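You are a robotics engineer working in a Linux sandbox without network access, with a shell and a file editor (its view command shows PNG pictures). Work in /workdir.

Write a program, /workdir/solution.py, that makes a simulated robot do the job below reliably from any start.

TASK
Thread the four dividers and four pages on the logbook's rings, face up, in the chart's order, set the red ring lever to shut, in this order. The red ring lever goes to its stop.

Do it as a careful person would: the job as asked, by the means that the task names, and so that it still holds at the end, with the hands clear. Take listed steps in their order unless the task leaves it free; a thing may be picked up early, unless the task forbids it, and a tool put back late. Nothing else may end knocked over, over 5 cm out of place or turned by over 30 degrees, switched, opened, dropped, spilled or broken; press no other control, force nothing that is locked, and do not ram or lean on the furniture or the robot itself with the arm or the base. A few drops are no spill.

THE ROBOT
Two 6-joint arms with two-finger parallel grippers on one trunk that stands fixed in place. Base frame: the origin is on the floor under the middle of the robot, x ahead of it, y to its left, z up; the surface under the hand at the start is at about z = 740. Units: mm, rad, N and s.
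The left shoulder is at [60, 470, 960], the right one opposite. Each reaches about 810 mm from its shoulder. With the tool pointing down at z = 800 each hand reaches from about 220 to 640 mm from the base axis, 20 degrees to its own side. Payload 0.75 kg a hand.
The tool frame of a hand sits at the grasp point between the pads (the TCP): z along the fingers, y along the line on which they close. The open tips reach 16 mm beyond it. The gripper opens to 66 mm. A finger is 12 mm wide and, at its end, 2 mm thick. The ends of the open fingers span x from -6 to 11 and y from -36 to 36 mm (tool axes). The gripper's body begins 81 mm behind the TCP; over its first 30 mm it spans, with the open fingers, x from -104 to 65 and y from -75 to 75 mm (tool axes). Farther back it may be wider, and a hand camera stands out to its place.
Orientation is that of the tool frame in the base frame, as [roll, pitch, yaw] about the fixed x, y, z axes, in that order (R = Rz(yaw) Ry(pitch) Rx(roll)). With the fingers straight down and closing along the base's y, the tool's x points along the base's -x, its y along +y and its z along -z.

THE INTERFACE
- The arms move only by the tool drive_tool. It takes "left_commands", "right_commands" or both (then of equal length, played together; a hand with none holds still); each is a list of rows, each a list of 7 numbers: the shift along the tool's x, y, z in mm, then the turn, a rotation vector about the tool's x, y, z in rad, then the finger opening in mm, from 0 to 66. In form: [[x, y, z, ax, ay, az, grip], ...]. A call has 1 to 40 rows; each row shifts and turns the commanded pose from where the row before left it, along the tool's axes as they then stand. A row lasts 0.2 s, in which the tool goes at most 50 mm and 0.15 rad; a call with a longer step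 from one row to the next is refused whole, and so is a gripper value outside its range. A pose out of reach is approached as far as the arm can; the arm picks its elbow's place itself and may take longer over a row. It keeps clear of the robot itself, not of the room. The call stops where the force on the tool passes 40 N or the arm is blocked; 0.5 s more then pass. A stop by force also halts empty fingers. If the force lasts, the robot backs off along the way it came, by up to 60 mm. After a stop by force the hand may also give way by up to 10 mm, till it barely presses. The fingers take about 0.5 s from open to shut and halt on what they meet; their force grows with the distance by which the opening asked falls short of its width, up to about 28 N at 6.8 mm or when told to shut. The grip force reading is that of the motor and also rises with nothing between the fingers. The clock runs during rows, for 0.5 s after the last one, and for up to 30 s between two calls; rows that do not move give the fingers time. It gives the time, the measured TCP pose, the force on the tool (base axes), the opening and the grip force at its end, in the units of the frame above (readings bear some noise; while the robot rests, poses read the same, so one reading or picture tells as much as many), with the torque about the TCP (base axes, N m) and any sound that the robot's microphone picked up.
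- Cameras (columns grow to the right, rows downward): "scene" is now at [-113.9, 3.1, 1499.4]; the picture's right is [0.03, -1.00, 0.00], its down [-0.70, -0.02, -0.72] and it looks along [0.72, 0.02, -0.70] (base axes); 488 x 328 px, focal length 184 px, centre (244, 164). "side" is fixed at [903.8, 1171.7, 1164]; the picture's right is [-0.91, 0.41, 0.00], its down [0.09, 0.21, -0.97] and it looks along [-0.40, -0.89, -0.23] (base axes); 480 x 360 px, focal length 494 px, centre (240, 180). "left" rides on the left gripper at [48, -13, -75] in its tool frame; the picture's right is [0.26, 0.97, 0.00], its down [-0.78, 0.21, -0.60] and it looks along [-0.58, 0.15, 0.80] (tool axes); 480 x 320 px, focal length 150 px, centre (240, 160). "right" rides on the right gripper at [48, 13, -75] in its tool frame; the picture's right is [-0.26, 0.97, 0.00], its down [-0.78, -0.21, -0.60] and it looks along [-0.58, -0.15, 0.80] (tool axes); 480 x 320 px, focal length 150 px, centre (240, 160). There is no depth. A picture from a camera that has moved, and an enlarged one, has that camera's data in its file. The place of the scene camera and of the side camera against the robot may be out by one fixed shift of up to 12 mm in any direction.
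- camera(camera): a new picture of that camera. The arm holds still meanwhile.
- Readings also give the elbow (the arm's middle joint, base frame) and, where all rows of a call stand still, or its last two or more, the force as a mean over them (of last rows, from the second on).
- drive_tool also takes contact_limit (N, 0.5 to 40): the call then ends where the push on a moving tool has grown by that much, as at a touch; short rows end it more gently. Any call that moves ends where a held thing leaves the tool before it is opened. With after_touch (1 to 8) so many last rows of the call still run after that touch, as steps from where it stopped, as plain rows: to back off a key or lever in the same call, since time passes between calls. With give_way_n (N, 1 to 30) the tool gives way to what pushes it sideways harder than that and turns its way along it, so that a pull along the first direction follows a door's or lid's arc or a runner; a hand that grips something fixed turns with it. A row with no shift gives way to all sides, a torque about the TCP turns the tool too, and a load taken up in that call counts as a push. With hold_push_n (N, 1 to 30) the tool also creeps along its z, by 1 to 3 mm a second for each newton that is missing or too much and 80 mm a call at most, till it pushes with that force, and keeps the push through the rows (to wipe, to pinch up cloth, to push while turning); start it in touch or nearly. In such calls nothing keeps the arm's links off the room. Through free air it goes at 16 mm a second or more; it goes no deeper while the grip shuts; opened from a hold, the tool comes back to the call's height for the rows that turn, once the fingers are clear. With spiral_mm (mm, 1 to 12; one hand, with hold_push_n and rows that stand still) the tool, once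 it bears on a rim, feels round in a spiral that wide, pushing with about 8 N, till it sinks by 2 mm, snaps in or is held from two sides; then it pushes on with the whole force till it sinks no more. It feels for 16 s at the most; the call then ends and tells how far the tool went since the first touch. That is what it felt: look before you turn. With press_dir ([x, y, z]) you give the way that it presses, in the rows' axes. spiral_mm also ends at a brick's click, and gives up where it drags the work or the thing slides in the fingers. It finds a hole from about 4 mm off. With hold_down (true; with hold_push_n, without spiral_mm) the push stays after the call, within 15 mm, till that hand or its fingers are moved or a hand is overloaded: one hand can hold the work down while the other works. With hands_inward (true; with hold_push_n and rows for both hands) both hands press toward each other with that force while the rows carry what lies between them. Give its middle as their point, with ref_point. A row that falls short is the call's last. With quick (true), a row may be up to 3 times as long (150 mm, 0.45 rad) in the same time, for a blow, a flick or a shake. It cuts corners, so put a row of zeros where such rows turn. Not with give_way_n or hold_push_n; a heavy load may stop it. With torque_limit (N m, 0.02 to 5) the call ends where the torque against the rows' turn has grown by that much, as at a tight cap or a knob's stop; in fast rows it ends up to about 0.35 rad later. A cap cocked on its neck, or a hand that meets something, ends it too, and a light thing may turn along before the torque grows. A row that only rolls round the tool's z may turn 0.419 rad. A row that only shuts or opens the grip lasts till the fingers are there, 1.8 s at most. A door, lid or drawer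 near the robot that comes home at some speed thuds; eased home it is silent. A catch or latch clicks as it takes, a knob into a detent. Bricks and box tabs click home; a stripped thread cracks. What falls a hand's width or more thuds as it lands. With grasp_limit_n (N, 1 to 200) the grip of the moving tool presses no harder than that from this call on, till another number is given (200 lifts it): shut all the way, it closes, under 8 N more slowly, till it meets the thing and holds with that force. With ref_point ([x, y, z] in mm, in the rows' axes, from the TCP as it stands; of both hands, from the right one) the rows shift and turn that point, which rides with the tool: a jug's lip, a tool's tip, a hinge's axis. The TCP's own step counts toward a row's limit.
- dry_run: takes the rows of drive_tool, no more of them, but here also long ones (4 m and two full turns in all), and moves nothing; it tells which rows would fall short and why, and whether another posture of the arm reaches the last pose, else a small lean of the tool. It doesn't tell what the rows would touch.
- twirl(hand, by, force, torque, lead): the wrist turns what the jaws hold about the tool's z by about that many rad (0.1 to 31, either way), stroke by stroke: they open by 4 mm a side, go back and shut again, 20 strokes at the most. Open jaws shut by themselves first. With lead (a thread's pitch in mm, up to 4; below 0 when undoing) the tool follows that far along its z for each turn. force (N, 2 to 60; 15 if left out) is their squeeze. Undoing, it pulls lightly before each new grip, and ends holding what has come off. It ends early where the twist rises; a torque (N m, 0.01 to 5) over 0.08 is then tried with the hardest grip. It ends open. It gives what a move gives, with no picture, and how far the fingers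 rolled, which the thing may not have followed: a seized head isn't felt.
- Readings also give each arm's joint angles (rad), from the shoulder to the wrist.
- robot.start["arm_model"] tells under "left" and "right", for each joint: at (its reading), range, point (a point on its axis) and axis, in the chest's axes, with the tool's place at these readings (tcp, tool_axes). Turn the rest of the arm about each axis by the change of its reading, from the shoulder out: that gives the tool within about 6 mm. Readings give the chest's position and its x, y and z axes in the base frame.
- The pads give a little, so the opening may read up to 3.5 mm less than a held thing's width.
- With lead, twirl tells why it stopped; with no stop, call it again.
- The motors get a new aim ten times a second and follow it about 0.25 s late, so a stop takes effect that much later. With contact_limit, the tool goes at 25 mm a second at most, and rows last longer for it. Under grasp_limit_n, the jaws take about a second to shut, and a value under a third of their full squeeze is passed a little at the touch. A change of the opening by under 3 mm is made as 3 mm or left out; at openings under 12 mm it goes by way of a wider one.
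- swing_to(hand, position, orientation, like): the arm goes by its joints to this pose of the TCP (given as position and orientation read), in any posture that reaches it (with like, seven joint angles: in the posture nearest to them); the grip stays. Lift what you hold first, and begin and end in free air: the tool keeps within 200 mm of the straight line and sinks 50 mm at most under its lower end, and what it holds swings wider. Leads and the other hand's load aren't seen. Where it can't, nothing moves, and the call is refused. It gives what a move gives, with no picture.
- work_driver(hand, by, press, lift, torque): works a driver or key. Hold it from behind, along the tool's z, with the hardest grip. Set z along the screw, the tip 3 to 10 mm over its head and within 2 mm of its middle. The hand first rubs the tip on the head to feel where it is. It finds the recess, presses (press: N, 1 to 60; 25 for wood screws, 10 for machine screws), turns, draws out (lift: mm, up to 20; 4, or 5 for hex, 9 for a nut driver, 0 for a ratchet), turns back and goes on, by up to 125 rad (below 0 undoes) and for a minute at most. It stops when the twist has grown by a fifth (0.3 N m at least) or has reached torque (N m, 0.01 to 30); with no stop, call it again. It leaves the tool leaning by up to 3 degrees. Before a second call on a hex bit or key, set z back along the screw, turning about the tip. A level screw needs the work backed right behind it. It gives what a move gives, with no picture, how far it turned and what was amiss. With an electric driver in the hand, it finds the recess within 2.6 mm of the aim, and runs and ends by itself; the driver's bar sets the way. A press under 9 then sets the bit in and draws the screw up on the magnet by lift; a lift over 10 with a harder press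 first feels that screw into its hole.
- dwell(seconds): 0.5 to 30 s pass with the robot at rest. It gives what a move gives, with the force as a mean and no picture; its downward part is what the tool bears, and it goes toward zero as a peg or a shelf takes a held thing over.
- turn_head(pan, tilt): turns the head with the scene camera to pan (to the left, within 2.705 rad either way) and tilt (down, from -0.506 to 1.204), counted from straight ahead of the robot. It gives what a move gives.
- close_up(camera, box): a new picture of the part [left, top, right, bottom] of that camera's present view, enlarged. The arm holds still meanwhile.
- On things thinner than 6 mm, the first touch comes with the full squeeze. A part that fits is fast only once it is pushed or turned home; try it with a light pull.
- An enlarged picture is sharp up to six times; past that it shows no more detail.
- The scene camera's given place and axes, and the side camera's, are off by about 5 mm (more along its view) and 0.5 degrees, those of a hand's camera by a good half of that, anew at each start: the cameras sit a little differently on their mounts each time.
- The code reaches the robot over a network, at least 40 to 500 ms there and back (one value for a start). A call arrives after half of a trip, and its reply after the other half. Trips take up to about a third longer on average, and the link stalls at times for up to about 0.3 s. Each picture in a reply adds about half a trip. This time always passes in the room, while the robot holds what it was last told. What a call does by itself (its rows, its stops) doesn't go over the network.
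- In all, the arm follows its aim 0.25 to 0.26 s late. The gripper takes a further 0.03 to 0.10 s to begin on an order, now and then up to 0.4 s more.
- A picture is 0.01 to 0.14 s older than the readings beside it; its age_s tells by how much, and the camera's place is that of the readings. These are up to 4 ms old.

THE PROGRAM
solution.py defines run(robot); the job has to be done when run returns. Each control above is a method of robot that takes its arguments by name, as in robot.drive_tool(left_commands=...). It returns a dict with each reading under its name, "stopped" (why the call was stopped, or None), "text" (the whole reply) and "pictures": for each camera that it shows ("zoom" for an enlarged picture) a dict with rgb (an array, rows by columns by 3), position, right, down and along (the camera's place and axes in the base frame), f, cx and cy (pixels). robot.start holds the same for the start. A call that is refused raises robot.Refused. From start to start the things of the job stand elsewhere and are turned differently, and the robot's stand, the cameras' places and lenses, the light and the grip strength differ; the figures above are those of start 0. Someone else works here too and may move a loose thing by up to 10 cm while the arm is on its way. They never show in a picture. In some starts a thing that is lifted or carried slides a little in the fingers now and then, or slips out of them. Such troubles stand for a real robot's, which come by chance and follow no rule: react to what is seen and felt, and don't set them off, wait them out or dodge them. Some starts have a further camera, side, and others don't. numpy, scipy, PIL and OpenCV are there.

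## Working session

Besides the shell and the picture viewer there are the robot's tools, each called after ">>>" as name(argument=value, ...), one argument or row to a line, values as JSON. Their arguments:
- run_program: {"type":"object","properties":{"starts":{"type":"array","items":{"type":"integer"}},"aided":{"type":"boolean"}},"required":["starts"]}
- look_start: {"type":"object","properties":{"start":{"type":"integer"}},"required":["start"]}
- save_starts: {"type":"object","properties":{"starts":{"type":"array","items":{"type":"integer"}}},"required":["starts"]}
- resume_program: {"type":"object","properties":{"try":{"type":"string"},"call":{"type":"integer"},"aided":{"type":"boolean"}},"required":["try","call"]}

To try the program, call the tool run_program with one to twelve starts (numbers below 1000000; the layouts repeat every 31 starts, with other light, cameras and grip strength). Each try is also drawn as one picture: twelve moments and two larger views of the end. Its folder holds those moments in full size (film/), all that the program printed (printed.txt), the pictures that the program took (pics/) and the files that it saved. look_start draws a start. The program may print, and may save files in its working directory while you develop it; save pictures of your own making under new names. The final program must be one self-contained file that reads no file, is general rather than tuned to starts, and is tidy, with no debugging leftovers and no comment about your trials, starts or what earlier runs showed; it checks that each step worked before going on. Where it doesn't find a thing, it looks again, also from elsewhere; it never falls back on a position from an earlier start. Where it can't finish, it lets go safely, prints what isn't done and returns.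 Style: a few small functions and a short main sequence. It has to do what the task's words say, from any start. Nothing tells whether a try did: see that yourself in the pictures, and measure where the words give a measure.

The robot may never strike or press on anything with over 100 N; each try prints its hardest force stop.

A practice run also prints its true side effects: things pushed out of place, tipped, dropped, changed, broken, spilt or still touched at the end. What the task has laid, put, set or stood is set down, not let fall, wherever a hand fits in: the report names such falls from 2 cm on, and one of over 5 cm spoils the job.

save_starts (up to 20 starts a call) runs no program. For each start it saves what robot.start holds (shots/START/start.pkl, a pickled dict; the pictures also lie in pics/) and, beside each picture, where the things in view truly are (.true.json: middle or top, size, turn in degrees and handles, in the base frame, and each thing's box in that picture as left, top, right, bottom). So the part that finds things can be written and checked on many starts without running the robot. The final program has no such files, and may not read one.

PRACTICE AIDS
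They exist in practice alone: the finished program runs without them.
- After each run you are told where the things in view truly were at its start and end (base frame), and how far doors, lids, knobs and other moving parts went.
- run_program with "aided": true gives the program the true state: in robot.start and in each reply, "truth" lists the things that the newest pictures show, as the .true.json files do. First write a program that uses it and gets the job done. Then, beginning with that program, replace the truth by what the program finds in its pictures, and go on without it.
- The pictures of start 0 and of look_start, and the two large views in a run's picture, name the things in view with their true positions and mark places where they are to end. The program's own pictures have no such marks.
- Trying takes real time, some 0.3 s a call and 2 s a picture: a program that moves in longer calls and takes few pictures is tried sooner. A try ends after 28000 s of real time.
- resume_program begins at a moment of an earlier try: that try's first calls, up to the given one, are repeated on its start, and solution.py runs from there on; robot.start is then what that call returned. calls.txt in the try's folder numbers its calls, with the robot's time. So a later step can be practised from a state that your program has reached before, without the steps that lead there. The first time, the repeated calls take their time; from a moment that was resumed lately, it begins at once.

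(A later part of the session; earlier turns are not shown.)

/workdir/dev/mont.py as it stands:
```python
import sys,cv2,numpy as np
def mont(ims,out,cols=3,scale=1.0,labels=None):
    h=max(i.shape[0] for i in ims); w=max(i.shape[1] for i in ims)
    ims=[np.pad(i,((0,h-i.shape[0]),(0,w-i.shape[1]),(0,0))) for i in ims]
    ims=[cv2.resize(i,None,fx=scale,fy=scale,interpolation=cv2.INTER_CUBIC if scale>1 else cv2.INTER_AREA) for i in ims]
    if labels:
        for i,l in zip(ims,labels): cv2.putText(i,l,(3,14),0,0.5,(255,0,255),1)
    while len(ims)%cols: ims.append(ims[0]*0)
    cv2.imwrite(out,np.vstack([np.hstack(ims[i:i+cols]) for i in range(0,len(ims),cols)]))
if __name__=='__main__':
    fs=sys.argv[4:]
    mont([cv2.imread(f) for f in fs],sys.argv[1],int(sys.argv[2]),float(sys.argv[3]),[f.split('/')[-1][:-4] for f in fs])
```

```bash
cd /workdir && cat src/a_base.py src/b_arm.py
```

```text
"""File four dividers and four pages on the logbook's rings, then shut the rings.

Units are mm and rad, poses are 4 x 4 matrices. A sheet's frame has its origin between
its two holes, x toward its heading and z out of its face; the binder's frame lies
likewise between its two posts. The world frame is the base frame as the scene camera
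sees it; each arm is calibrated against that by its own camera.
"""
from contextlib import suppress
from copy import deepcopy
from itertools import chain, product
from operator import itemgetter

import cv2
import numpy as np
from numpy.linalg import inv, norm
from scipy.spatial.transform import Rotation

TABLE = 740.0
LEVEL = {"binder": TABLE + 2.6, "page": TABLE + 21.7, "divider": TABLE + 47.0}
COLOURS = ("red", "yellow", "green", "blue")
TINT = {"white": (0, .3, .7), "dark": (-.3, -.4, -.3),
        "red": (1, -1, 0), "yellow": (0, 1, -1), "green": (-1, 1, 0), "blue": (-1, 0, 1)}
TIP = np.array([3.0, 0.0, 16.0])  # where the fingertips meet, in the tool frame


class Trouble(Exception):
    """A step did not work."""


# ---------------------------------------------------------------- geometry

def turn(vector):
    return cv2.Rodrigues(np.array(vector, float))[0]


def turn_vector(matrix):
    return Rotation.from_matrix(matrix[:3, :3]).as_rotvec()


def swivel(start, end):
    """The least turn that takes one direction to the other."""
    axis = np.cross(start, end)
    return turn(axis / (norm(axis) + 1e-12) * np.arctan2(norm(axis), np.dot(start, end)))


def frame(place=(0, 0, 0), axes=np.eye(3)):
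    pose = np.eye(4)
    pose[:3, :3], pose[:3, 3] = axes, place
    return pose


def step(twist):
    return frame(twist[:3], turn(twist[3:6]))


def twist_of(pose):
    return np.r_[pose[:3, 3], turn_vector(pose)]


def span(first, second):
    """By how many mm two poses differ, for things the size of a sheet."""
    twist = twist_of(inv(first) @ second)
    return max(norm(twist[:3]), 80 * norm(twist[3:]))


def flat(x, y, yaw, z=0.0):
    return frame((x, y, z), turn([0, 0, yaw]))


def put(pose, points):
    return np.asarray(points, float) @ pose[:3, :3].T + pose[:3, 3]


def grid(*spans):
    return np.stack(np.meshgrid(*[np.linspace(*span) for span in spans]), -1).reshape(-1, len(spans))


def tool_at(tip, heading, pitch, roll):
    """The tool pose with the fingertips at tip. Angles are in degrees; at a roll of 0
    the tool's y points up, at 180 down, and at 90 its x points up."""
    heading, pitch, roll = np.radians([heading, pitch, roll])
    level = np.array([[0, 0, 1], [1, 0, 0], [0, 1, 0]], float)
    axes = turn([0, 0, heading]) @ turn([0, pitch, 0]) @ level @ turn([0, 0, roll])
    return frame(tip, axes) @ frame(-TIP)


# ---------------------------------------------------------------- fitting outlines to pictures

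def white_balance(rgb):
    """The gains that give the lightest pixels short of overexposure the usual colour of paper."""
    pixels = rgb[rgb.max(2) < 250]
    lightest = pixels[pixels.min(1) >= np.percentile(pixels.min(1), 97)]
    return np.float32((224, 220, 210)) / np.median(lightest, 0)


class View:
    """A picture and its camera, colour-balanced by itself or like an earlier view of that camera.
    Pixels that are not free are left out of every fit."""

    def __init__(self, picture, like=None):
        axes = np.column_stack([picture[key] for key in ("right", "down", "along")])
        self.pose = frame(picture["position"], Rotation.from_matrix(axes).as_matrix())
        self.f, self.centre = picture["f"], np.array([picture["cx"], picture["cy"]])
        self.rgb = cv2.GaussianBlur(picture["rgb"].astype(np.float32), (0, 0), .7)
        self.gains = like.gains if like else white_balance(self.rgb)
        self.rgb *= self.gains
        self.size = np.array(self.rgb.shape[1::-1])
        self.free = np.ones(self.rgb.shape[:2], np.float32)

    def pixel(self, points, pose=None):
        pose = self.pose if pose is None else pose
        local = (np.asarray(points, float) - pose[:3, 3]) @ pose[:3, :3]
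        return self.centre + self.f * local[..., :2] / np.maximum(local[..., 2:], .01)

    def hide(self, points, margin=4):
        """Leave out the part of the picture that a thing with these points covers."""
        points = points[put(inv(self.pose), points)[:, 2] > 5]
        if len(points) > 2:
            hull = cv2.convexHull(self.pixel(points).astype(np.int32))
            cv2.polylines(cv2.fillConvexPoly(self.free, hull, 0), [hull], True, 0, 2 * margin)


def sample(image, pixels):
    """The image's values at a 2-d grid of pixel places; zero outside it."""
    at = (np.clip(pixels, -99, 9999) - .5).astype(np.float32)
    return cv2.remap(image, at[..., 0], at[..., 1], cv2.INTER_LINEAR)


def edge_line(corners, tint, gap=6.0):
    """Rows of (point, tangent, tint) along a line that has this tint on its left."""
    corners = np.array([(*corner, 0)[:3] for corner in corners], float)
    rows = []
    for a, b in zip(corners, corners[1:]):
        count = max(1, int(norm(b - a) / gap))
        rows += [np.r_[a + (b - a) * (k + .5) / count, (b - a) / norm(b - a), TINT[tint]]
                 for k in range(count)]
    return np.array(rows)


def edge_box(x0, x1, y0, y1, tint, gap=6.0):
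    return edge_line([(x0, y0), (x1, y0), (x1, y1), (x0, y1), (x0, y0)], tint, gap)


def hole_rim(tint):
    angles = np.linspace(0, -2 * np.pi, 17)
    return edge_line(4 * np.c_[np.cos(angles), np.sin(angles)], tint)


def punched(edges, rim):
    return np.concatenate([edges] + [placed(frame(hole), rim) for hole in HOLES])


def placed(pose, edges):
    return np.c_[put(pose, edges[:, :3]), edges[:, 3:6] @ pose[:3, :3].T, edges[:, 6:]]


def showing(view, poses, edges):
    """How well the edges show at each of these camera poses."""
    at, ahead = (view.pixel((points - poses[:, None, :3, 3]) @ poses[:, :3, :3], np.eye(4))
                 for points in (edges[..., :3], edges[..., :3] + edges[..., 3:6]))
    length = norm(ahead - at, axis=2, keepdims=True) + 1e-9
    across = 3 * (ahead - at)[..., ::-1] * [-1, 1] / length
    drop = ((sample(view.rgb, at - across) - sample(view.rgb, at + across)) * edges[..., 6:]).sum(2)
    free = sample(view.free, at - across) * sample(view.free, at + across)
    return (np.clip(drop, -40, 40) * free * np.minimum(length[..., 0], .2)).sum(1)


def match_edges(view, pose, edges, reach):
    """Seek each edge point's step within reach pixels: (found, pixel, normal, in view)."""
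    at = view.pixel(edges[:, :3], pose)
    along = view.pixel(edges[:, :3] + .2 * edges[:, 3:6], pose) - at
    along /= norm(along, axis=1, keepdims=True) + 1e-9
    normal = along[:, ::-1] * [-1, 1]
    offsets = np.arange(-reach - 1, reach + 1.1, .5)
    places = at[:, None] + offsets[:, None] * normal[:, None]
    colour = sum(sample(view.rgb, places + k * along[:, None]) for k in (-1, 0, 1)) / 3
    free = sample(view.free, places) > .99
    drop = ((colour[:, :-2] - colour[:, 2:]) * edges[:, None, 6:]).sum(2)
    before, here, after = drop[:, :-2], drop[:, 1:-1], drop[:, 2:]
    peak = (here >= before) & (here > after) & (here > 4) & free[:, :-4] & free[:, 4:]
    offsets = offsets[2:-2]
    best = np.arange(len(at)), (here * peak * np.exp(-.5 * (offsets / (reach + 1)) ** 2)).argmax(1)
    bend = np.minimum(before[best] - 2 * here[best] + after[best], -1e-6)
    offset = offsets[best[1]] + .25 * (before[best] - after[best]) / bend
    return peak[best], at + offset[:, None] * normal, normal, free[:, free.shape[1] // 2]


class Fit:
    """Fit numbers x, expected within their spread about zero, so that model(x), a list of
    (view, camera pose, edges), lies on the pictures."""

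    def __init__(self, model, spread, reaches=(10, 7, 4, 2, 2), start=0):
        spread = np.array(spread, float)
        self.x = np.zeros(len(spread)) + start
        for reach in reaches:
            matches = [match_edges(*part, reach) for part in model(self.x)]

            def misfit(x):
                return np.concatenate([
                    ((view.pixel(edges[ok, :3], pose) - pixel[ok]) * normal[ok]).sum(1)
                    for (view, pose, edges), (ok, pixel, normal, _) in zip(model(x), matches)])

            now = misfit(self.x)
            slopes = np.column_stack([(misfit(self.x + d / 1e3) - now) * 1e3 for d in np.diag(spread)])
            change = np.zeros(len(spread))
            for scale in np.geomspace(1.5 * reach, max(.8, reach / 3), 6):
                weight = (1 + ((now + slopes @ change) / scale) ** 2) ** -2 / (.3 + reach / 4) ** 2
                firmness = slopes.T @ (slopes * weight[:, None]) + np.eye(len(spread))
                change = -np.linalg.solve(firmness, slopes.T @ (weight * now) + self.x / spread)
            self.x = self.x + change * spread
        self.seen = np.concatenate([match[3] for match in matches])
        self.near = np.concatenate([match[0] for match in matches])
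        self.hit = self.near.copy()
        self.hit[self.near] = abs(misfit(self.x)) < 1.2
        self.share = (self.hit & self.seen).sum() / max(self.seen.sum(), 1)
        self.covariance = inv(firmness) * np.outer(spread, spread)


def seek(model, spread, count=1500, reaches=(10, 8, 5, 3, 2, 2)):
    """The best of several fits, started from the most promising of many guesses."""
    def scores(guesses):
        shown = 0
        for parts in zip(*map(model, guesses)):
            views, poses, edges = zip(*parts)
            shown += showing(views[0], np.array(poses), edges[0] if edges[0] is edges[1] else np.array(edges))
        return shown / (1 + norm(np.divide(guesses, spread), axis=1) ** 2 / 100)

    guesses = np.random.default_rng(0).normal(size=(count, len(spread))) * spread
    promise = np.concatenate([scores(some) for some in np.array_split(guesses, count // 250)])
    fits = [Fit(model, spread, reaches, x) for x in (0, *guesses[promise.argsort()[-count // 500:]])]
    return fits[scores([fit.x for fit in fits]).argmax()]


def outline_of(kind, colour):
    if kind == "page":
        return np.r_[edge_box(-85.5, 85.5, -98, 10, "white"), edge_box(44, 79.5, -94, -11, colour)]
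    if kind == "divider":
        return edge_box(-85.5, 85.5, -98, 20, colour)
    return np.concatenate([edge_box(-92, 92, *span, "white")
                           for span in ((-107.2, 42.8), (49, 92.5), (99, 247))])


BINDER = ("binder", "white")
SHEETS = [(kind, colour) for kind in ("divider", "page") for colour in COLOURS]
OUTLINE = {thing: outline_of(*thing) for thing in SHEETS + [BINDER]}
TAB_AT_FOOT = ("divider", "blue")
LEFT_EDGE = {"page": 10, "divider": 20}
HOLES = np.array([(-40.0, 0, 0), (40.0, 0, 0)])
POSTS = HOLES + (0, 0, 30)  # their tips

# ---------------------------------------------------------------- the arms

def finger_outline(opening):
    lines = []
    for s in (1, -1):
        y = opening / 2
        back = [(14.85, s * (y + 17.6), -19), (7.8, s * (y + 2.1), 16)]
        pad = [(7.8, s * y, 16), (-1.95, s * y, 16), (-20.4, s * (y + 5.1), -34)]
        lines += [edge_line(line[::s], "dark", 1.7) for line in (back, pad)]
    return np.concatenate(lines)


class Arm:
    """One arm. Its readings are off by some degrees, so it is steered through a model of
    those errors that is fitted anew whenever its camera has found where the hand truly is."""

    JOINTS = [0, 1, 3, 4, 5, 6]
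    # joint offsets, joint sag per N m, shift and turn of the base, shift and turn of the tool
    SPREAD = np.repeat([.05, .01, 5, .005, 2.5, .005], [6, 6, 3, 3, 3, 3])
    DRIFT = np.repeat([.004, 0, 0, 0, .7, .003], [6, 6, 3, 3, 3, 3])

    def __init__(self, robot, side):
        self.robot, self.side, self.sign = robot, side, 1 if side == "left" else -1
        start, model = robot.start, robot.start["arm_model"][side]
        chest = frame(start["chest position"])
        self.points = put(chest, model["point"])[self.JOINTS]
        self.axes = np.array(model["axis"])[self.JOINTS]
        self.axes /= norm(self.axes, axis=1, keepdims=True)
        self.zero = np.array(model["at"])[self.JOINTS]
        self.limits = np.array(model["range"])[self.JOINTS].T + [[.03], [-.03]]
        axes = Rotation.from_matrix(np.array(model["tool_axes"]).T).as_matrix()
        self.home = chest @ frame(model["tcp"], axes)
        self.errors, self.doubt = np.zeros(len(self.SPREAD)), np.diag(self.SPREAD ** 2)
        self.slack = np.array([[3, 22, 5, 6, 8, 3], [3, 8, 5, 1, 0, 3]]) / 1e3
        self.opening, self.empty_width = 66, 0
        self.note(start)
        self.aim = self.reading
        view = self.whole = View(start["pictures"][side])
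        self.given_mount, fingers = inv(self.reading) @ view.pose, finger_outline(self.width)
        fit = Fit(lambda x: [(view, frame(x) @ self.given_mount, fingers)], [3] * 3, (14, 10, 7, 4, 2, 2))
        self.mount = frame(fit.x) @ self.given_mount

    def note(self, reply):
        value = {key[len(self.side) + 1:]: reply[key] for key in reply if key.startswith(self.side)}
        self.q, self.width = np.array(value["joint angles"])[self.JOINTS], value["width"]
        self.force = np.array(value["force"])  # debug
        self.read(frame(value["position"], Rotation.from_euler("xyz", value["orientation"]).as_matrix()))

    def read(self, pose):
        self.reading, self.q = pose, self.solve(pose, self.q, true=False)[0]

    def chain(self, q):
        """The tool's pose as it would be read, and each joint's point and axis."""
        pose, points, axes = np.eye(4), [], []
        for point, axis, angle in zip(self.points, self.axes, q - self.zero):
            points.append(pose[:3, :3] @ point + pose[:3, 3])
            axes.append(pose[:3, :3] @ axis)
            bend = turn(axis * angle)
            pose = pose @ frame(point - bend @ point, bend)
        return pose @ self.home, np.array(points), np.array(axes)

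    def loads(self, q):
        """Roughly the torque of the arm's weight on each joint, in N m."""
        pose, points, axes = self.chain(q)
        weights = ((points[2], 8, 2), (points[4], 7, 3), (put(pose, (-10, 0, -110)), 10, 6))
        torque = np.zeros(6)
        for centre, weight, count in weights:
            lever = (centre - points) / 1e3
            torque[:count] += (weight * (axes[:, 1] * lever[:, 0] - axes[:, 0] * lever[:, 1]))[:count]
        return torque

    def true_at(self, q, errors=None, loads=None):
        errors = self.errors if errors is None else errors
        loads = self.loads(q) if loads is None else loads
        return step(errors[12:18]) @ self.chain(q + errors[:6] + errors[6:12] * loads)[0] @ step(errors[18:])

    @property
    def pose(self):
        return self.true_at(self.q)

    def solve(self, goal, q, true=True):
        """Joint readings near q that bring the tool to the goal, and by how much they miss it."""
        for _ in range(40):
            pose, points, axes = self.chain(q)
            pose = self.true_at(q) if true else pose
            miss = np.r_[goal[:3, 3] - pose[:3, 3], 200 * turn_vector(goal[:3, :3] @ pose[:3, :3].T)]
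            if norm(miss) < .02:
                break
            slopes = np.r_[np.cross(axes, pose[:3, 3] - points).T, 200 * axes.T]
            change = np.linalg.solve(slopes.T @ slopes + 25 * np.eye(6), slopes.T @ miss)
            q = np.clip(q + change * min(1, .4 / abs(change).max()), *self.limits)
        return q, norm(miss)

    def posture(self, goal):
        """Joint readings for the goal with the wrist bent the way it is at the start, or None."""
        for roll in (0, 1.5, -1.5):
            q, miss = self.solve(goal, np.array([.4, .3, 1.8, roll, 1, -roll]))
            if miss < .5 and q[4] > .15 and q[2] > .45:
                return q
        return None

    def is_near(self, goal):
        """Whether the arm gets to the goal without rolling its wrist far round."""
        q = self.posture(goal)
        return q is not None and abs(q - self.q).max() < 1.5

    def commands(self, postures):
        aims = [self.aim] + [self.chain(q)[0] for q in postures]
        rows = [[*twist_of(inv(a) @ b).tolist(), float(self.opening)] for a, b in zip(aims, aims[1:])]
        return {self.side + "_commands": rows}

    def play(self, postures):
        for first in range(0, len(postures), 40):
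            some = postures[first:first + 40]
            reply = self.robot.drive_tool(**self.commands(some))
            self.note(reply)
            self.aim = self.chain(some[-1])[0]
            if reply["stopped"] or "out of reach" in reply["text"]:
                self.aim = self.reading
                raise Trouble(f"the {self.side} arm was stopped: {reply['stopped'] or 'out of reach'}")

    def anchor(self):
        """Set the aim outright, since moves are relative and one that fell short leaves it unknown."""
        angles = Rotation.from_matrix(self.aim[:3, :3]).as_euler("xyz")
        self.note(self.robot.swing_to(hand=self.side, position=self.aim[:3, 3].tolist(),
                                      orientation=angles.tolist(), like=np.insert(self.q, 2, 0).tolist()))

    def reaches(self, *goals):
        """Whether the arm can take these poses in turn without meeting the robot itself."""
        postures = [self.posture(goal) for goal in goals]
        if any(q is None for q in postures):
            return False
        way = [*np.linspace(self.aimed(), postures[0], 20), *postures[1:]]
        return "short" not in self.robot.dry_run(**self.commands(way))["text"]

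    def next_posture(self, goal, q):
        q, miss = self.solve(goal, q)
        if miss > 1:
            raise Trouble(f"a way is out of the {self.side} arm's reach")
        return q

    def aimed(self):
        return self.solve(self.aim, self.q, true=False)[0]

    def swing(self, goal):
        """Go to the goal by the joints."""
        first, last = self.aimed(), self.posture(goal)
        if last is None:
            raise Trouble(f"a pose is out of the {self.side} arm's reach")
        way = [self.chain(q)[0] for q in np.linspace(first, last, 9)]
        steps = np.array([twist_of(inv(a) @ b) for a, b in zip(way, way[1:])])
        count = 8 * max(norm(steps[:, :3], axis=1).max() / 42, norm(steps[:, 3:], axis=1).max() / .13)
        self.play(np.linspace(first, last, int(count) + 2)[1:])

    def go(self, *goals, pace=30):
        """Go straight through the goals, by pace mm a row."""
        postures = [self.aimed()]
        for goal in goals:
            pose = self.true_at(postures[-1])
            twist = twist_of(inv(pose) @ goal)
            count = int(max(norm(twist[:3]) / pace, norm(twist[3:]) / min(.12, pace / 200))) + 1
            for share in np.linspace(0, 1, count + 1)[1:]:
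                postures.append(self.next_posture(pose @ step(twist * share), postures[-1]))
        self.play(postures[1:])

    def glide(self, *goals, pace=3):
        """Follow a short way closely: aim each joint ahead by the slack that friction leaves it."""
        postures, q = [], self.q
        for goal in goals:
            target = self.next_posture(goal, q)
            way = np.sign(target - q) * (abs(target - q) > .0012)
            index = (way > 0).astype(int), np.arange(6)
            count = int(max(span(self.true_at(q), goal) / pace, abs(target - q).max() / .04)) + 1
            postures += list(np.linspace(q, target, count + 1)[1:] + way * self.slack[index])
            q = target
        self.play(postures + postures[-1:] * 2 + [q + (self.slack[1] - self.slack[0]) / 2])
        self.slack[index] = np.clip(self.slack[index] + .5 * way * (q - self.q), -.01, .035)

    def settle(self, goal, within, tries=3, pace=10):
        for _ in range(tries):
            if span(self.pose, goal) > within:
                self.glide(goal, pace=pace)

    def jaws(self, opening):
        self.opening = opening
        self.play([self.aimed()] * 2)

    @property
    def holds(self):
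        return self.opening == 0 and self.width > self.empty_width + .08
```

```bash
cd /workdir && cat src/c_see.py src/d_room.py
```

```text
# ---------------------------------------------------------------- seeing

# hue, its play and the least saturation
HUES = {"red": (4, 13, .35), "yellow": (52, 13, .5), "green": (132, 30, .22), "blue": (217, 25, .3)}


def coloured(view, colour):
    hue, richness, light = cv2.split(cv2.cvtColor(view.rgb / 255, cv2.COLOR_RGB2HSV))
    middle, play, least = HUES[colour]
    return view.free * (abs((hue - middle + 180) % 360 - 180) < play) * (richness > least) * (light > .15)


def has_colour(view, thing, poses):
    """For each pose, whether the picture has the thing's colour where it belongs."""
    if thing == BINDER:
        return np.ones(len(poses), bool)
    mask = cv2.dilate(coloured(view, thing[1]), np.ones((5, 5)))

    def filled(x0, x1):
        spots = grid((x0, x1, 2), (-80, -20, 4), (0, 0, 1), (1, 1, 1)) @ np.transpose(poses, (0, 2, 1))
        return sample(mask, view.pixel(spots[..., :3])).mean(1) > .6

    return filled(56, 68) & ~filled(-60, 0) if thing[0] == "page" else filled(-60, 0)


def blobs(view, colour):
    mask = cv2.morphologyEx(coloured(view, colour).astype(np.uint8), cv2.MORPH_CLOSE, np.ones((3, 3)))
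    found = cv2.findContours(mask, cv2.RETR_EXTERNAL, cv2.CHAIN_APPROX_NONE)[0]
    return [blob[:, 0] for blob in sorted(found, key=cv2.contourArea, reverse=True) if len(blob) > 15]


def chart_spots(view):
    """Where the chart draws the sheets on its paper: dividers in full colour, pages with a header."""
    paper = view.rgb.min(2) > np.maximum(.68 * view.rgb.max(2), .35 * np.percentile(view.rgb, 99))
    spots = {}
    for colour in COLOURS:
        drawn = []
        for blob in blobs(view, colour):
            inside = cv2.fillConvexPoly(np.zeros(paper.shape, np.uint8), cv2.convexHull(blob), 1)
            around = cv2.dilate(inside, np.ones((9, 9))) > cv2.dilate(inside, np.ones((5, 5)))
            if paper[around].mean() > .75 and view.free[around].all():
                drawn.append((blob[:, 0].mean(), blob[:, 1].min()))
        spots.update(zip((("divider", colour), ("page", colour)), drawn))
    return spots


def box_around(view, point, zoom):
    half = view.size / zoom / 2
    middle = np.clip(view.pixel(point), half, view.size - half)
    return np.r_[middle - half, middle + half].tolist()


def apart(first, second):
    """How far a sheet's holes are at one pose from where they are at the other."""
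    return norm((put(first, HOLES) - put(second, HOLES))[:, :2], axis=1).max()


def fit_lying(view, thing, guess):
    """How well a lying thing's outline fits near the guess, with no kind of edge missing, and its pose."""
    fit = seek(lambda x: [(view, inv(guess @ flat(*x)) @ view.pose, OUTLINE[thing])],
               (8, 8, .08), 2000, (5, 3, 2, 2))
    kinds = np.unique(abs(OUTLINE[thing][:, 3:]), axis=0, return_inverse=True)[1].ravel()
    expected = np.maximum(np.bincount(kinds, fit.seen), np.bincount(kinds) / 2)
    return min(fit.share, *np.bincount(kinds, fit.near) / expected), guess @ flat(*fit.x)


def likely_places(view, thing):
    """The two best poses for the thing in a picture of the whole table."""
    spots = grid((220, 700, 41), (-600, 600, 101), (-.6, .6, 13))
    guesses = np.tile(flat(0, 0, 0, LEVEL[thing[0]]), (len(spots), 1, 1))
    guesses[:, :2, 3], guesses[:, :3, :3] = spots[:, :2], Rotation.from_rotvec(spots * (0, 0, 1)).as_matrix()
    batches = [some[has_colour(view, thing, some)] for some in np.array_split(guesses, 20)]
    scores = [showing(view, inv(some) @ view.pose, OUTLINE[thing][::4]) if len(some) else [] for some in batches]
    best = np.concatenate(batches)[np.concatenate(scores).argsort()[-6:]]
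    fits = [fit_lying(view, thing, guess) for guess in best]
    return [pose for _, pose in sorted(fits, key=itemgetter(0), reverse=True)[:2]]


def lies_at(view, thing, pose):
    fit = Fit(lambda x: [(view, view.pose, placed(pose @ flat(*x), OUTLINE[thing]))], (5, 5, .05), (5, 3, 2))
    debug("target", round(fit.share, 2), fit.x)
    return fit.share > .65 and apart(pose, pose @ flat(*fit.x)) < 5


class Scene:
    """The scene camera, and the places of the things as it has seen them."""

    TILT = .87

    def __init__(self, robot):
        self.robot, self.correction, self.places = robot, np.eye(4), {}
        robot.turn_head(pan=0, tilt=self.TILT)
        self.whole = View(robot.camera(camera="scene")["pictures"]["scene"])

    def view(self, point, zoom):
        reply = self.robot.close_up(camera="scene", box=box_around(self.whole, point, zoom))
        view = View(reply["pictures"]["zoom"], self.whole)
        view.pose = view.pose @ self.correction
        return view

    def edges(self):
        return np.concatenate([placed(pose, OUTLINE[thing]) for thing, pose in self.places.items()])

    def check(self, thing, guess, least=.6):
        """The thing's pose if it lies near the guess, else None; and the picture."""
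        view = self.view(put(guess, OUTLINE[thing][:, :3].mean(0)), 5)
        share, pose = fit_lying(view, thing, guess)
        debug("check", thing, round(share, 2), twist_of(inv(guess) @ pose)[[0, 1, 5]] * [1, 1, 57], show=[(view, view.pose, placed(pose, OUTLINE[thing]))])
        return (pose if share >= least and has_colour(view, thing, [pose]).all() else None), view

    def overview(self, pan, point=(430, 0, TABLE), zoom=1.5):
        self.robot.turn_head(pan=pan, tilt=self.TILT)
        view = self.view(point, zoom)
        self.robot.turn_head(pan=0, tilt=self.TILT)
        return view

    def find(self, thing, overviews=(), least=.6):
        """Seek the thing in these pictures, then in new ones with the head turned this way and that."""
        for overview in chain(overviews, map(self.overview, (0, .4, -.4))):
            for guess in likely_places(overview, thing):
                pose, view = self.check(thing, guess, least)
                if pose is not None:
                    self.places[thing] = pose
                    return view
        raise Trouble(f"the {thing[1]} {thing[0]} is not to be seen")

    def locate(self, thing):
        """Look where the thing is now: where it was, or else anywhere."""
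        pose = self.check(thing, self.places[thing])[0] if thing in self.places else None
        if pose is None:
            self.find(thing)
        else:
            self.places[thing] = pose
        return self.places[thing]

    def survey(self):
        """Find everything. Outlines fit only loosely till the camera's pose is corrected."""
        overview, views = self.overview(0), {}
        for things in (SHEETS, [BINDER]):
            views.update({thing: self.find(thing, [overview], .3) for thing in things})
            self.true_up(views)

    def true_up(self, views):
        """Correct the camera's pose by the things' known sizes and heights, given a view of each."""
        def poses(x):
            return {thing: self.places[thing] @ flat(*move) for thing, move in zip(views, x[6:].reshape(-1, 3))}

        fit = Fit(lambda x: [(views[thing], views[thing].pose @ step(x), placed(pose, OUTLINE[thing]))
                             for thing, pose in poses(x).items()],
                  [7] * 3 + [.008] * 3 + [30, 30, .1] * len(views), (5, 3, 2, 2))
        self.places.update(poses(fit.x))
        self.correction = self.correction @ step(fit.x)
        for view in views.values():
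            view.pose = view.pose @ step(fit.x)
        debug("survey", twist_of(self.correction) * [1, 1, 1, 57, 57, 57], fit.share)

    def read_chart(self):
        """The sheets as the chart behind the binder shows them, in two rows of four."""
        for pan in (0, .2, -.2):
            view = self.overview(pan, (780, 30, TABLE + 130), 2.2)
            for thing, pose in self.places.items():
                view.hide(put(pose, OUTLINE[thing][:, :3]), 1)
            spots = chart_spots(view)
            if len(spots) == len(SHEETS):
                rows = sorted(spots, key=lambda thing: spots[thing][1])
                return sorted(rows[:4], key=spots.get) + sorted(rows[4:], key=spots.get)
        raise Trouble("the chart cannot be read")


def hand_view(arm, point=None):
    """A picture from the hand's camera with its fingers left out, enlarged about the point if given."""
    if point is None:
        picture = arm.robot.camera(camera=arm.side)["pictures"][arm.side]
    else:
        arm.whole.pose = arm.pose @ arm.mount
        picture = arm.robot.close_up(camera=arm.side, box=box_around(arm.whole, point, 2))["pictures"]["zoom"]
    view = View(picture, arm.whole)
    arm.read(view.pose @ inv(arm.given_mount))
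    view.pose = arm.pose @ arm.mount
    fingers = put(arm.pose, hand_points(arm.sign, arm.width)[0])
    view.hide(fingers[::2])
    view.hide(fingers[1::2])
    return view


def fix_hand(arm, scene, sheet=None):
    """Find where the hand truly is from the things that its camera sees past the held sheet.
    Gives the picture, or None if it does not match them."""
    view, loads = hand_view(arm), arm.loads(arm.q)
    view.free[cv2.dilate(view.rgb.max(2), np.ones((9, 9))) < 70] = 0
    if sheet:
        view.hide(sheet.outline(), 10)
    play, edges = np.linalg.cholesky(arm.doubt + np.diag(arm.DRIFT ** 2)), scene.edges()
    fit = seek(lambda x: [(view, arm.true_at(arm.q, arm.errors + play @ x, loads) @ arm.mount, edges)],
               np.ones(len(play)))
    pose = arm.true_at(arm.q, arm.errors + play @ fit.x)  # debug
    debug("fix", arm.side, twist_of(inv(arm.pose) @ pose) * [1, 1, 1, 57, 57, 57], round(norm(fit.x), 1), fit.hit.sum(), fit.seen.sum(), show=[(view, pose @ arm.mount, scene.edges())])
    if fit.hit.sum() < (100 if sheet else 25) or norm(fit.x) > 10 * fit.share - 3:
        return None
    arm.errors, arm.doubt = arm.errors + play @ fit.x, play @ fit.covariance @ play.T
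    view.pose = arm.pose @ arm.mount
    return view


def fit_hole(views, middle, rim):
    shifts = grid(*[(-6, 6, 9)] * 3)
    poses = inv([middle @ frame(shift) for shift in shifts])
    start = shifts[sum(showing(view, poses @ view.pose, rim) for view in views).argmax()]
    return Fit(lambda x: [(view, view.pose, placed(middle @ frame(x), rim)) for view in views],
               [4] * 3, (3, 2, 2), start)


class HeldSheet:
    """A sheet pinched by one hand, which has just shut on it where it was at this pose."""

    def __init__(self, thing, arm, pose):
        self.thing, self.arm, self.seen_well = thing, arm, False
        self.held = inv(arm.pose @ frame(TIP)) @ pose  # seen from the fingertips
        self.flatten()

    def flatten(self):
        """Take it to lie flat in the plane between the pads."""
        self.held = frame(axes=swivel(self.held[:3, 2], (0, -self.arm.sign, 0))) @ self.held
        self.held[1, 3], self.bend = 0, np.zeros(6)

    def pose(self):
        return self.arm.pose @ frame(TIP) @ self.held

    def tool_for(self, pose):
        return pose @ inv(frame(TIP) @ self.held)

    def drooping(self):
        """How it sits in the right hand's fingers when it is held out flat."""
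        return frame(axes=turn([.28 * (self.thing[0] == "page"), 0, 0])) @ self.held

    def bent(self, rows, more=0):
        """The rows with their points moved as the sheet is bent. They sag and draw in a little;
        a page whose ends sag droops less as a whole, and one that twists also leans."""
        bend, out = self.bend + more, rows[:, :2] + (0, 44)
        u, v = (out / (85, 54)).T
        wings = 1.5 * np.hypot(u, .4) - .6
        sag = np.c_[wings, u * v, v * v, wings * v, u ** 3, wings - u * u] @ bend
        out = out * (1 - .6 * sag ** 2 / (out ** 2).sum(1))[:, None]
        points = np.c_[out + (0, 34), sag] @ turn([.0105 * bend[0], .014 * bend[1], 0]) - (0, 78, 0)
        return np.c_[points, rows[:, 3:]]

    def outline(self):
        return put(self.pose(), self.bent(OUTLINE[self.thing][:, :3]))

    def fit_to(self, views, edges, spread, count, least):
        """Find how it has slid and turned in the fingers (six numbers) and how it is bent (six)."""
        fingertips, pose = self.arm.pose @ frame(TIP), self.pose()

        def slipped(x):
            return frame(fingertips[:3, 3]) @ step(x) @ frame(-fingertips[:3, 3]) @ pose

        def model(x):
            back, shape = inv(slipped(x)), self.bent(edges, x[6:])
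            return [(view, back @ view.pose, shape) for view in views]

        fit = seek(model, spread * (1 if self.thing[0] == "page" else np.repeat((1, .5, .01), (3, 3, 6))), count)
        debug("sheet", fit.x * np.repeat([1, 57, 1], [3, 3, 6]), round(fit.share, 2), show=model(fit.x))
        if fit.share < least:
            raise Trouble("it is not to be seen in the fingers")
        self.held, self.bend = inv(fingertips) @ slipped(fit.x), self.bend + fit.x[6:]
        return fit.share

    def locate(self, scene):
        """Find the hanging sheet, seen from behind, as a patch of the colour that its middle has."""
        view = scene.view(put(self.pose(), (0, -44, 0)), 3)
        middle = view.pixel(put(self.pose(), grid((-50, 10, 5), (-70, -20, 5), (0, 0, 1))))
        unlike = norm(view.rgb - np.median(sample(view.rgb, middle[None])[0], 0), axis=2)
        view.rgb = np.dstack([120 - 120 * np.exp(-unlike / 80)] * 3)
        edges = punched(edge_box(-85, 85, -97.5, LEFT_EDGE[self.thing[0]] - .5, "white"), hole_rim("white"))
        self.fit_to([view], edges, np.array([.7, 6, 6, .25, .08, .25] + [1.5] * 6), 12000, .62)

    def find_holes(self, scene, watcher):
        """Where the two holes are, as the scene camera and the other hand's camera see them.
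        The binder's place is brought up to date as well."""
        binder, kind = scene.places[BINDER], self.thing[0]
        views = [scene.view(put(binder, (10, 0, 30)), 6), hand_view(watcher, put(binder, (0, 15, 25)))]
        behind = deepcopy(views)
        for view in behind:
            view.hide(self.outline(), 8)
        fit = seek(lambda x: [(view, inv(binder @ flat(*x[:3])) @ view.pose @ step(x[3:] * k), OUTLINE[BINDER])
                              for k, view in enumerate(behind)],
                   [5, 5, .03] + [1] * 3 + [.005] * 3, 1000, (7, 4, 2, 2))
        if fit.share < .7:
            raise Trouble("the binder is not where it was seen")
        scene.places[BINDER], views[1].pose = binder @ flat(*fit.x[:3]), views[1].pose @ step(fit.x[3:])
        debug("binder", fit.x[:6], round(fit.share, 2))
        rim = hole_rim("white" if kind == "page" else self.thing[1])
        edges = punched(OUTLINE[self.thing], rim[::2])
        share = self.fit_to(views, edges, np.array([3, 3, 3, .1, .06, .04, 9, 5, 3, 3, 4, 6]), 4000, .45)
        middles = [self.pose() @ frame(middle) for middle in self.bent(HOLES)]
        fits = [fit_hole(views, middle, rim) for middle in middles]
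        debug("rims", np.ravel([f.x for f in fits]), [f.hit.reshape(2, -1).sum(1).tolist() for f in fits])
        plain = [fit.hit.reshape(2, -1).sum(1).min() > 5 and norm(fit.x) < 18 * (1 - share) + 1 for fit in fits]
        self.seen_well = share > .7 or all(plain)
        return np.array([put(middle, fit.x * seen) for middle, fit, seen in zip(middles, fits, plain)])

# ---------------------------------------------------------------- keeping clear

def hand_points(sign, opening):
    """Points all over the fingers and the gripper's body, in the tool frame."""
    across, out, back, side = grid((0, 1, 5), (0, 1, 5), (0, 1, 20), (-1, 1, 2)).T
    back = 96 * back ** 1.5
    x0, x1 = np.maximum(-2 - .37 * back, -28), np.minimum(8 + .2 * back, 23)
    y0, y1 = np.minimum(.1 * back, 5), np.minimum(2 + .44 * back, 26)
    fingers = np.c_[x0 + (x1 - x0) * across, side * (opening / 2 + y0 + (y1 - y0) * out), 16 - back]
    rail = grid((-22, 18, 4), (-75, 75, 25), (-105, -80, 3))
    camera = grid((40, 65, 2), (-10, 10, 3), (-97, -77, 3)) - (0, 14 * sign, 0)
    bracket = grid((-112, 18, 8), (-24, 24, 3), (-140, -100, 3))
    wrist = grid((-30, 30, 3), (-30, 30, 3), (-230, -140, 5))
    return fingers, np.r_[rail, camera, bracket, wrist]


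def gap_to(points, boxes):
    """The least distance of the points from boxes given as (pose, low corner, high corner)."""
    gaps = []
    for pose, low, high in boxes:
        local = put(inv(pose), points)
        out = np.maximum(low - local, local - high)
        gaps.append((norm(np.maximum(out, 0), axis=1) + np.minimum(out.max(1), 0)).min())
    return min(gaps)


def sheet_box(kind, pose):
    return (pose, (-86, -98, -1), (86, 10, 0)) if kind == "page" else (pose, (-86, -98, -2), (86, 20, 0))


def rings_box(binder):
    return binder, (-100, -10, 0), (70, 60, 55)


def rack_boxes(page):
    """The wooden block under a page, the one for the divider behind it, and their base."""
    return [(page, (-63.5, -117, -22), (95, 19, -1)), (page, (141, -117, -22), (263, 19, 23)),
            (page, (95, -117, -22), (141, 19, -14))]


FURNITURE = [(np.eye(4), (190, -900, 0), (1200, 900, TABLE)), (np.eye(4), (-300, -560, 0), (180, 560, 833))]
```

```bash
cd /workdir && cat dev/e27.py; echo -----; cat dev/e12.py; echo -----; cat dev/mk.sh; echo -----; cat dev/final.py; ls runs | tail -20; cat runs/068*/dbg.txt | grep -v "^fix" | head -80
```

```text
SNAP = False
def lever_snap(job, goal):
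    r = job.left.robot; B = job.places[BINDER]
    if 'side' in r.start['pictures']: dzoom(r, 'side', put(B, (-60, 32, 30)), 6)
    r.camera(camera='right')
    if not r.truth: return
    r.camera(camera='scene'); t = r.truth; l = t['red ring lever']
    debug('lever', put(inv(B) @ job.right.pose, TIP + (0, 15, 0)), job.right.force, 'L', put(inv(B) @ job.left.pose, TIP), job.left.force, l.get('now'), l.get('pivot'), t['logbook binder']['yaw'])
def exp(robot):
    job = Job(robot)
    job.achieve(job.look_around, lambda: job.order)
    job.scene.places = job.places = {BINDER: job.places[BINDER]}
    lever_snap(job, None)
    job.achieve(job.shut_rings, job.rings_are_shut, 2)
-----
SNAP = False
def lever_snap(job, goal):
    r = job.left.robot; B = job.places[BINDER]
    r.camera(camera='right')
    if r.truth: debug('lever', put(inv(B) @ job.right.pose, TIP), job.right.force, r.truth['red ring lever'].get('now'), r.truth['logbook binder']['centre'], r.truth['logbook binder']['yaw'])
exp = main_run
-----
#!/bin/sh
# mk.sh experiment.py [extra line]
cd /workdir; cat src/[a-y]*.py dev/harness.py $1 > solution.py; echo "$2" >> solution.py; python3 -m py_compile solution.py
-----
import glob,re,sys
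text=''.join(open(f).read() for f in sorted(glob.glob('/workdir/src/[a-y]*.py')))
lines=[l for l in text.split('\n') if not re.match(r'\s*(debug|lever_snap|pick_snap)\(',l) and not l.endswith('# debug')]
out='\n'.join(lines)
assert 'debug' not in out and 'snap' not in out and 'LOG' not in out
compile(out,'solution.py','exec')
open(sys.argv[1] if len(sys.argv)>1 else '/workdir/solution.py','w').write(out)
print(len(lines),'lines; longest',max(map(len,lines)))
062_start611838
063_start611838
064_start611838
065_start611838
066_start611838
067_start1004
067_start1020
067_start1094
067_start1099
067_start1104
067_start1106
067_start1111
067_start190223
067_start551752
067_start611838
067_start743774
067_start777041
068_start0
068_start21
068_start26
3 empty 0.0
5 empty 0.0
10 check ('divider', 'red') 0.5 [ 1.1 -0.5  0.5]
11 check ('divider', 'yellow') 0.5 [ 2.2 -0.5  0.4]
12 check ('divider', 'green') 0.51 [ 1.5 -0.3  0.1]
13 check ('divider', 'blue') 0.5 [ 2.3 -0.7 -0.5]
14 check ('page', 'red') 0.5 [-2.1  0.8  0.3]
15 check ('page', 'yellow') 0.5 [-1.6 -0.2  0.2]
16 check ('page', 'green') 0.5 [-2.4  0.7  0.2]
17 check ('page', 'blue') 0.5 [-2.1  0.   0.3]
17 survey [  0.6  -4.1 -10.7   0.2  -0.1   0.1] 0.9684684684684685
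18 check ('binder', 'white') 0.97 [8.3 0.8 0. ]
18 survey [  0.6  -5.  -11.5   0.2  -0.1   0.1] 0.9694915254237289
24 lever [-129.4 -376.2  285.8] [ 3.9 -0.6  1.5] L [-133.   546.3  283.2] [5.5 0.5 2.8] 45.0 [386.0, -43.0, 746.0] -90.0
25 check ('binder', 'white') 0.97 [ 0. -0. -0.]
26 lever pitch 44 0
29 fix left [ 1.2 13.1 -4.3  0.8 -1.8 -0.3] 1.9 157 161
34 lever [-129.4 -376.2  285.8] [ 3.9 -0.6  1.5] L [12.2 63.7  2.1] [-6.1  6.6 10.4] 45.0 [389.0, -47.0, 746.0] -90.0
36 fix right [-4.6 -2.2 -0.3  0.7 -1.   2.2] 0.9 118 142
38 fix right [-1.1  1.   1.4  0.4  0.2 -0.1] 1.2 159 163
38 target 0.98 [-0.  0.  0.]
43 lever [-107.4   32.7   11.1] [ 0.6  1.3 -1.3] L [12.2 63.7  2.1] [-6.1  6.6 10.4] 45.0 [390.0, -48.0, 746.0] -91.0
47 lever [-98.8  32.9   4.3] [-1.7 -2.3 -0.2] L [12.2 63.7  2.1] [-6.1  6.6 10.4] 45.0 [390.0, -48.0, 746.0] -91.0
51 lever [-90.4  32.5   2.7] [-0.2  1.1  0.1] L [12.2 63.7  2.1] [-6.1  6.6 10.4] 45.0 [391.0, -48.0, 746.0] -91.0
57 lever [-88.   32.5   8.3] [ 0.5  1.  -3. ] L [12.2 63.7  2.1] [-6.1  6.6 10.4] 35.2 [391.0, -48.0, 746.0] -91.0
61 lever [-81.8  33.5  22.3] [ 1.5  3.9 -1. ] L [12.2 63.7  2.1] [-6.1  6.6 10.4] -0.0 [391.0, -48.0, 746.0] -91.0
66 check ('binder', 'white') 0.93 [-1.2  1.2  0.3]
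67 red 0.0
3 empty 0.0
5 empty 0.0
10 check ('divider', 'red') 0.89 [ 0.6 -0.2  0.1]
11 check ('divider', 'yellow') 0.89 [-0.1  0.6  0.1]
12 check ('divider', 'green') 0.89 [0.9 0.3 0.1]
13 check ('divider', 'blue') 0.89 [0.8 0.1 0.1]
14 check ('page', 'red') 1.0 [ 0.3  0.  -0.1]
15 check ('page', 'yellow') 1.0 [-0.1 -0.   0. ]
16 check ('page', 'green') 0.98 [0.1 0.2 0.1]
17 check ('page', 'blue') 1.0 [-0.1  0.1  0. ]
17 survey [-0.5  2.4  0.9  0.3  0.1 -0.1] 0.9617117117117117
18 check ('binder', 'white') 0.98 [ 2.9 -1.4  0. ]
18 survey [-0.5  2.   0.5  0.3  0.1 -0.1] 0.9677966101694915
24 lever [-134.8 -347.8  285. ] [ 5.6 -0.8  1.3] L [ 12.3 563.9 284.5] [4.7 0.  1.1] 45.0 [345.0, -66.0, 746.0] -81.0
25 check ('binder', 'white') 0.99 [-0. -0.  0.]
26 lever pitch 56 30
29 fix left [ 6.2 -7.2 -0.3  0.9  1.8  1. ] 0.7 168 172
34 lever [-134.8 -347.8  285. ] [ 5.6 -0.8  1.3] L [11.6 62.5  4.2] [-5.6  5.8 12.1] 45.0 [349.0, -71.0, 746.0] -81.0
36 fix right [-15.7   3.9  -5.1   0.9  -0.1  -5.8] 1.4 154 168
38 fix right [-0.8  1.4 -0.  -0.  -0.  -0. ] 0.7 163 183
38 target 0.89 [0. 0. 0.]
42 lever [-107.7   31.9   12.2] [-0.9 -1.7  0.3] L [11.6 62.5  4.2] [-5.6  5.8 12.1] 45.0 [350.0, -72.0, 746.0] -81.0
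48 lever [-98.8  33.4   4.7] [-0.2  0.  -0.5] L [11.6 62.5  4.2] [-5.6  5.8 12.1] 45.0 [350.0, -72.0, 746.0] -81.0
53 lever [-90.5  33.5   3.5] [-1.2 -1.2 -0.7] L [11.6 62.5  4.2] [-5.6  5.8 12.1] 41.4 [351.0, -71.0, 746.0] -81.0
59 lever [-86.5  34.1  14. ] [-0.3  0.6 -0.7] L [11.6 62.5  4.2] [-5.6  5.8 12.1] -0.0 [351.0, -71.0, 746.0] -81.0
64 lever [-83.3  32.4  22.2] [-0.8 -1.4  0.4] L [11.6 62.5  4.2] [-5.6  5.8 12.1] -0.0 [351.0, -71.0, 746.0] -81.0
69 check ('binder', 'white') 1.0 [1.4 1.5 0.3]
70 red 0.0
3 empty 0.0
5 empty 0.0
10 check ('divider', 'red') 0.89 [ 0.  -0.3  0.2]
11 check ('divider', 'yellow') 0.7 [ 0.2 -0.4  0. ]
12 check ('divider', 'green') 0.88 [ 0.4 -0.   0.1]
13 check ('divider', 'blue') 0.88 [0.7 0.1 0.2]
14 check ('page', 'red') 0.96 [ 0.4 -0.1 -0. ]
15 check ('page', 'yellow') 0.93 [ 0.2 -0.1  0. ]
16 check ('page', 'green') 0.94 [ 0.3 -0.1 -0.2]
17 check ('page', 'blue') 0.91 [ 0.3 -0.   0.1]
17 survey [ 1.6 -5.7 -4.8 -0.5 -0.2  0.3] 0.9594594594594594
18 check ('binder', 'white') 0.97 [-4.   1.5 -0.2]
18 survey [ 1.7 -6.2 -5.3 -0.5 -0.3  0.3] 0.9625850340136054
24 lever [ -48.6 -445.1  284.3] [4.7 0.8 1.5] L [-329.6  433.2  282.8] [4.2 0.5 1.7] 45.0 [461.0, 13.0, 746.0] -107.0
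25 check ('binder', 'white') 0.97 [-0.  0. -0.]
26 lever pitch 52 0
29 fix left [-3.2 -2.4  4.7  0.1  0.   0.6] 0.3 147 152
34 lever [ -48.6 -445.1  284.3] [4.7 0.8 1.5] L [14.2 62.9  3.3] [-5.6  4.1  8.7] 45.0 [461.0, 13.0, 746.0] -107.0
36 fix right [ 5.8  0.8 -5.7  0.2  0.1 -2.1] 0.8 130 154
38 fix right [-0.2  0.9  0.7  0.1  0.  -0. ] 0.4 141 147
38 target 0.96 [-0. -0.  0.]
38 TROUBLE a way is out of the right arm's reach
46 check ('binder', 'white') 0.97 [-4.9 -0.6  0.6]
47 red 1.0
```

```bash
cd /workdir && cat dev/reach2.py; cat dev/harness.py; cat dev/load.py
```

```text
exec(open('dev/load.py').read())
import json
st=pickle.load(open('shots/0/start.pkl','rb'))
class R: start=st
right,left=Arm(R,'right'),Arm(R,'left')
for s in range(31):
    d=json.load(open(glob.glob(f'shots/{s}/pics/*scene.true.json')[0])); d=d if isinstance(d,list) else d.get('things',d)
    P=true_places({t['name']:t for t in d}); B=P[BINDER]
    boxes=[b for c in COLOURS if ('page',c) in P for b in rack_boxes(P['page',c])]+FURNITURE
    row=[]
    for h in (0,10,20,30,40,50):
        cell=''
        for p in (32,38,44):
            poses=[B@tool_at(t,h,p,180)@frame((0,-33,0)) for t in ((-115,34,15),(-91,34,4),(-84,34,26),(-115,34,80))]
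            ok=all(right.posture(T) is not None for T in poses)
            room=min(gap_to(put(T,hand_points(-1,66)[1]),boxes) for T in poses)
            cell+=f'{room:3.0f}' if ok else '  -'
        row.append(cell)
    l=''
    for h in ():
        for p in (45,55,65):
            T=B@tool_at((-20,70,0),h,p,-90)
            l+=f"{gap_to(put(T,hand_points(1,0)[1]),boxes):3.0f}" if all(left.posture(raised(T,z)) is not None for z in (-30,0,70)) else '  -'
        l+=' |'
    print(f'{s:2d}',B[:2,3].round(),f'{np.degrees(yaw_of(B)):4.0f}',' |'.join(row))

# ---- dev harness
import pickle, time, os, traceback
np.set_printoptions(precision=1, suppress=True, linewidth=200)
LOG = []
PAGE_NAMES = {'shut down page': 'blue', 'cameras page': 'green', 'batteries page': 'yellow', 'start up page': 'red'}
def draw_fit(v, T, E, k=2, gam=.7):
    im = cv2.resize((255*(np.clip(v.rgb[..., ::-1],0,255)/255.)**gam).astype(np.uint8), None, fx=k, fy=k, interpolation=cv2.INTER_CUBIC)
    im[cv2.resize(v.free, im.shape[1::-1]) < .5, 0] = 120
    g, U, n, seen = match_edges(v, T, E, 2)
    for u, a, w in zip(v.pixel(E[:, :3], T), g, U):
        if abs(u).max() < 2000: cv2.circle(im, tuple(int(t) for t in np.round(u*k*16-8)), 18, (0, 255, 0) if a and np.linalg.norm(u-w) < 1.2 else (255, 0, 255), -1, cv2.LINE_AA, 4)
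    return im
QUIET = set()
DBG = []
def debug(*a, show=None):
    if a[0] in QUIET: return
    DBG.append(' '.join(map(str, (len(LOG),) + a)))
    for i, part in enumerate(show or []):
        cv2.imwrite(f'fit{len(LOG):03d}_{a[0]}_{i}.jpg', draw_fit(*part))
class Spy:
    def __init__(s, robot):
        s._r = robot; s.start = robot.start; s.Refused = robot.Refused; s.truth = {t['name']: t for t in robot.start.get('truth', [])}
    def __getattr__(s, name):
        def f(**k):
            r = getattr(s._r, name)(**k); LOG.append((name, k, r))
            s.truth.update({t['name']: t for t in r.get('truth', [])})
            if r['stopped']: print(len(LOG), 'STOPPED', r['stopped'])
            for line in r['text'].split('\n'):
                if 'sound' in line or 'heard' in line: print(len(LOG), line)
            return r
        return f
def true_places(truth):
    P = {}
    for n, t in truth.items():
        if n in PAGE_NAMES:
            c = np.array(t['own_corners']); d = c[3]+c[2]-c[0]-c[1]; a = np.arctan2(d[1], d[0])
            P['page', PAGE_NAMES[n]] = flat(*c.mean(0)[:2], a, LEVEL['page']) @ frame((0, 44, 0))
        elif 'divider' in n:
            P['divider', n.split()[0]] = flat(*t['centre'][:2], np.radians(t['yaw']+90), LEVEL['divider']) @ frame((0, 44, 0))
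        elif 'binder' in n:
            P[BINDER] = flat(*t['centre'][:2], np.radians(t['yaw']+90), LEVEL['binder']) @ frame((0, 32, 0))
    return P
def dzoom(robot, cam, p, k):
    v = View(robot.camera(camera=cam)['pictures'][cam]) if cam != 'side' or 'side' not in robot.start['pictures'] else View(robot.start['pictures']['side'])
    h = v.size/k/2; u = np.clip(v.pixel(p), h, v.size-h)
    return View(robot.close_up(camera=cam, box=[*map(float, u-h), *map(float, u+h)])['pictures']['zoom'])
main_run = run
def run(robot):
    robot = Spy(robot)
    try: exp(robot)
    except Trouble as t: print(len(LOG), 'TROUBLE', t, traceback.extract_tb(t.__traceback__)[2].name)
    except Exception: traceback.print_exc(-2, file=__import__('sys').stdout)
    finally: open('dbg.txt', 'w').write('\n'.join(DBG)+'\n'); pickle.dump(TRACK, open('track.pkl', 'wb')); pickle.dump((robot.start, LOG), open('log.pkl', 'wb'))
def tname(th): return {v: k for k, v in PAGE_NAMES.items()}[th[1]] if th[0] == 'page' else th[1]+' divider'
SNAP = True
def snap(job, th, S=None):
    if not SNAP: return
    r = job.robot; t = r.truth[tname(th)]; p = np.array(t['centre'])
    v = job.scene.view(p, 4.5)
    if 'side' in r.start['pictures']: dzoom(r, 'side', p, 3.5)
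    t = r.truth[tname(th)]
    debug('snap', th, np.array(t.get('own_corners', t['centre'])).astype(int).tolist(), t.get('yaw'), t.get('tilt'), 'w', job.left.width, job.right.width, show=None if S is None else [(v, v.pose, placed(S, OUTLINE[th]))])

def lever_snap(job, goal):
    r = job.robot; B = job.places[BINDER]; p = put(B, (-80, 32, 20))
    job.scene.view(p, 6)
    if 'side' in r.start['pictures']: dzoom(r, 'side', p, 6)
    r.camera(camera='right')
    debug('lever', put(inv(B) @ job.right.pose, TIP - (0, 33, 0)), job.right.force, r.truth['red ring lever'].get('now'), r.truth['logbook binder']['centre'], r.truth['logbook binder']['yaw'])
TRACK = []; JOB = []
_play = Arm.play
def play(self, postures, **k):
    try: _play(self, postures, **k)
    finally: TRACK.append((len(LOG), self.side, self.pose, self.opening, self.errors.copy(), dict(JOB[0].places) if JOB and hasattr(JOB[0], 'places') else {}))
Arm.play = play
_init = Job.__init__
def init(self, robot): _init(self, robot); JOB.append(self)
Job.__init__ = init
def pick_snap(job, arm, th): pass

def yaw_of(pose): return np.arctan2(pose[1, 0], pose[0, 0])
def _ray(self, pixels): return np.insert((np.asarray(pixels, float) - self.centre) / self.f, 2, 1, axis=-1) @ self.pose[:3, :3].T
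def _on_level(self, pixels, z):
    ray = self.ray(pixels); return self.pose[:3, 3] + ray * (z - self.pose[2, 3]) / ray[..., 2:]
View.ray, View.on_level = _ray, _on_level
import sys,pickle,glob; sys.path.insert(0,'dev')
for f in sorted(glob.glob('src/[a-y]*.py')): exec(compile(open(f).read(),f,'exec'))
exec(open('dev/harness.py').read())
from mont import mont
def load(r): return pickle.load(open(sorted(glob.glob('runs/'+r+'*'))[-1]+'/log.pkl','rb'))
def pic(log,i): return View(list(log[i-1][2]['pictures'].values())[0])
def unpack(t):
    v=View.__new__(View); v.rgb,v.pose,v.f,v.centre=t; v.size=np.array(v.rgb.shape[1::-1]); v.free=np.ones(v.rgb.shape[:2],np.float32); return v
def debug(*a,show=None): print(*a)
```

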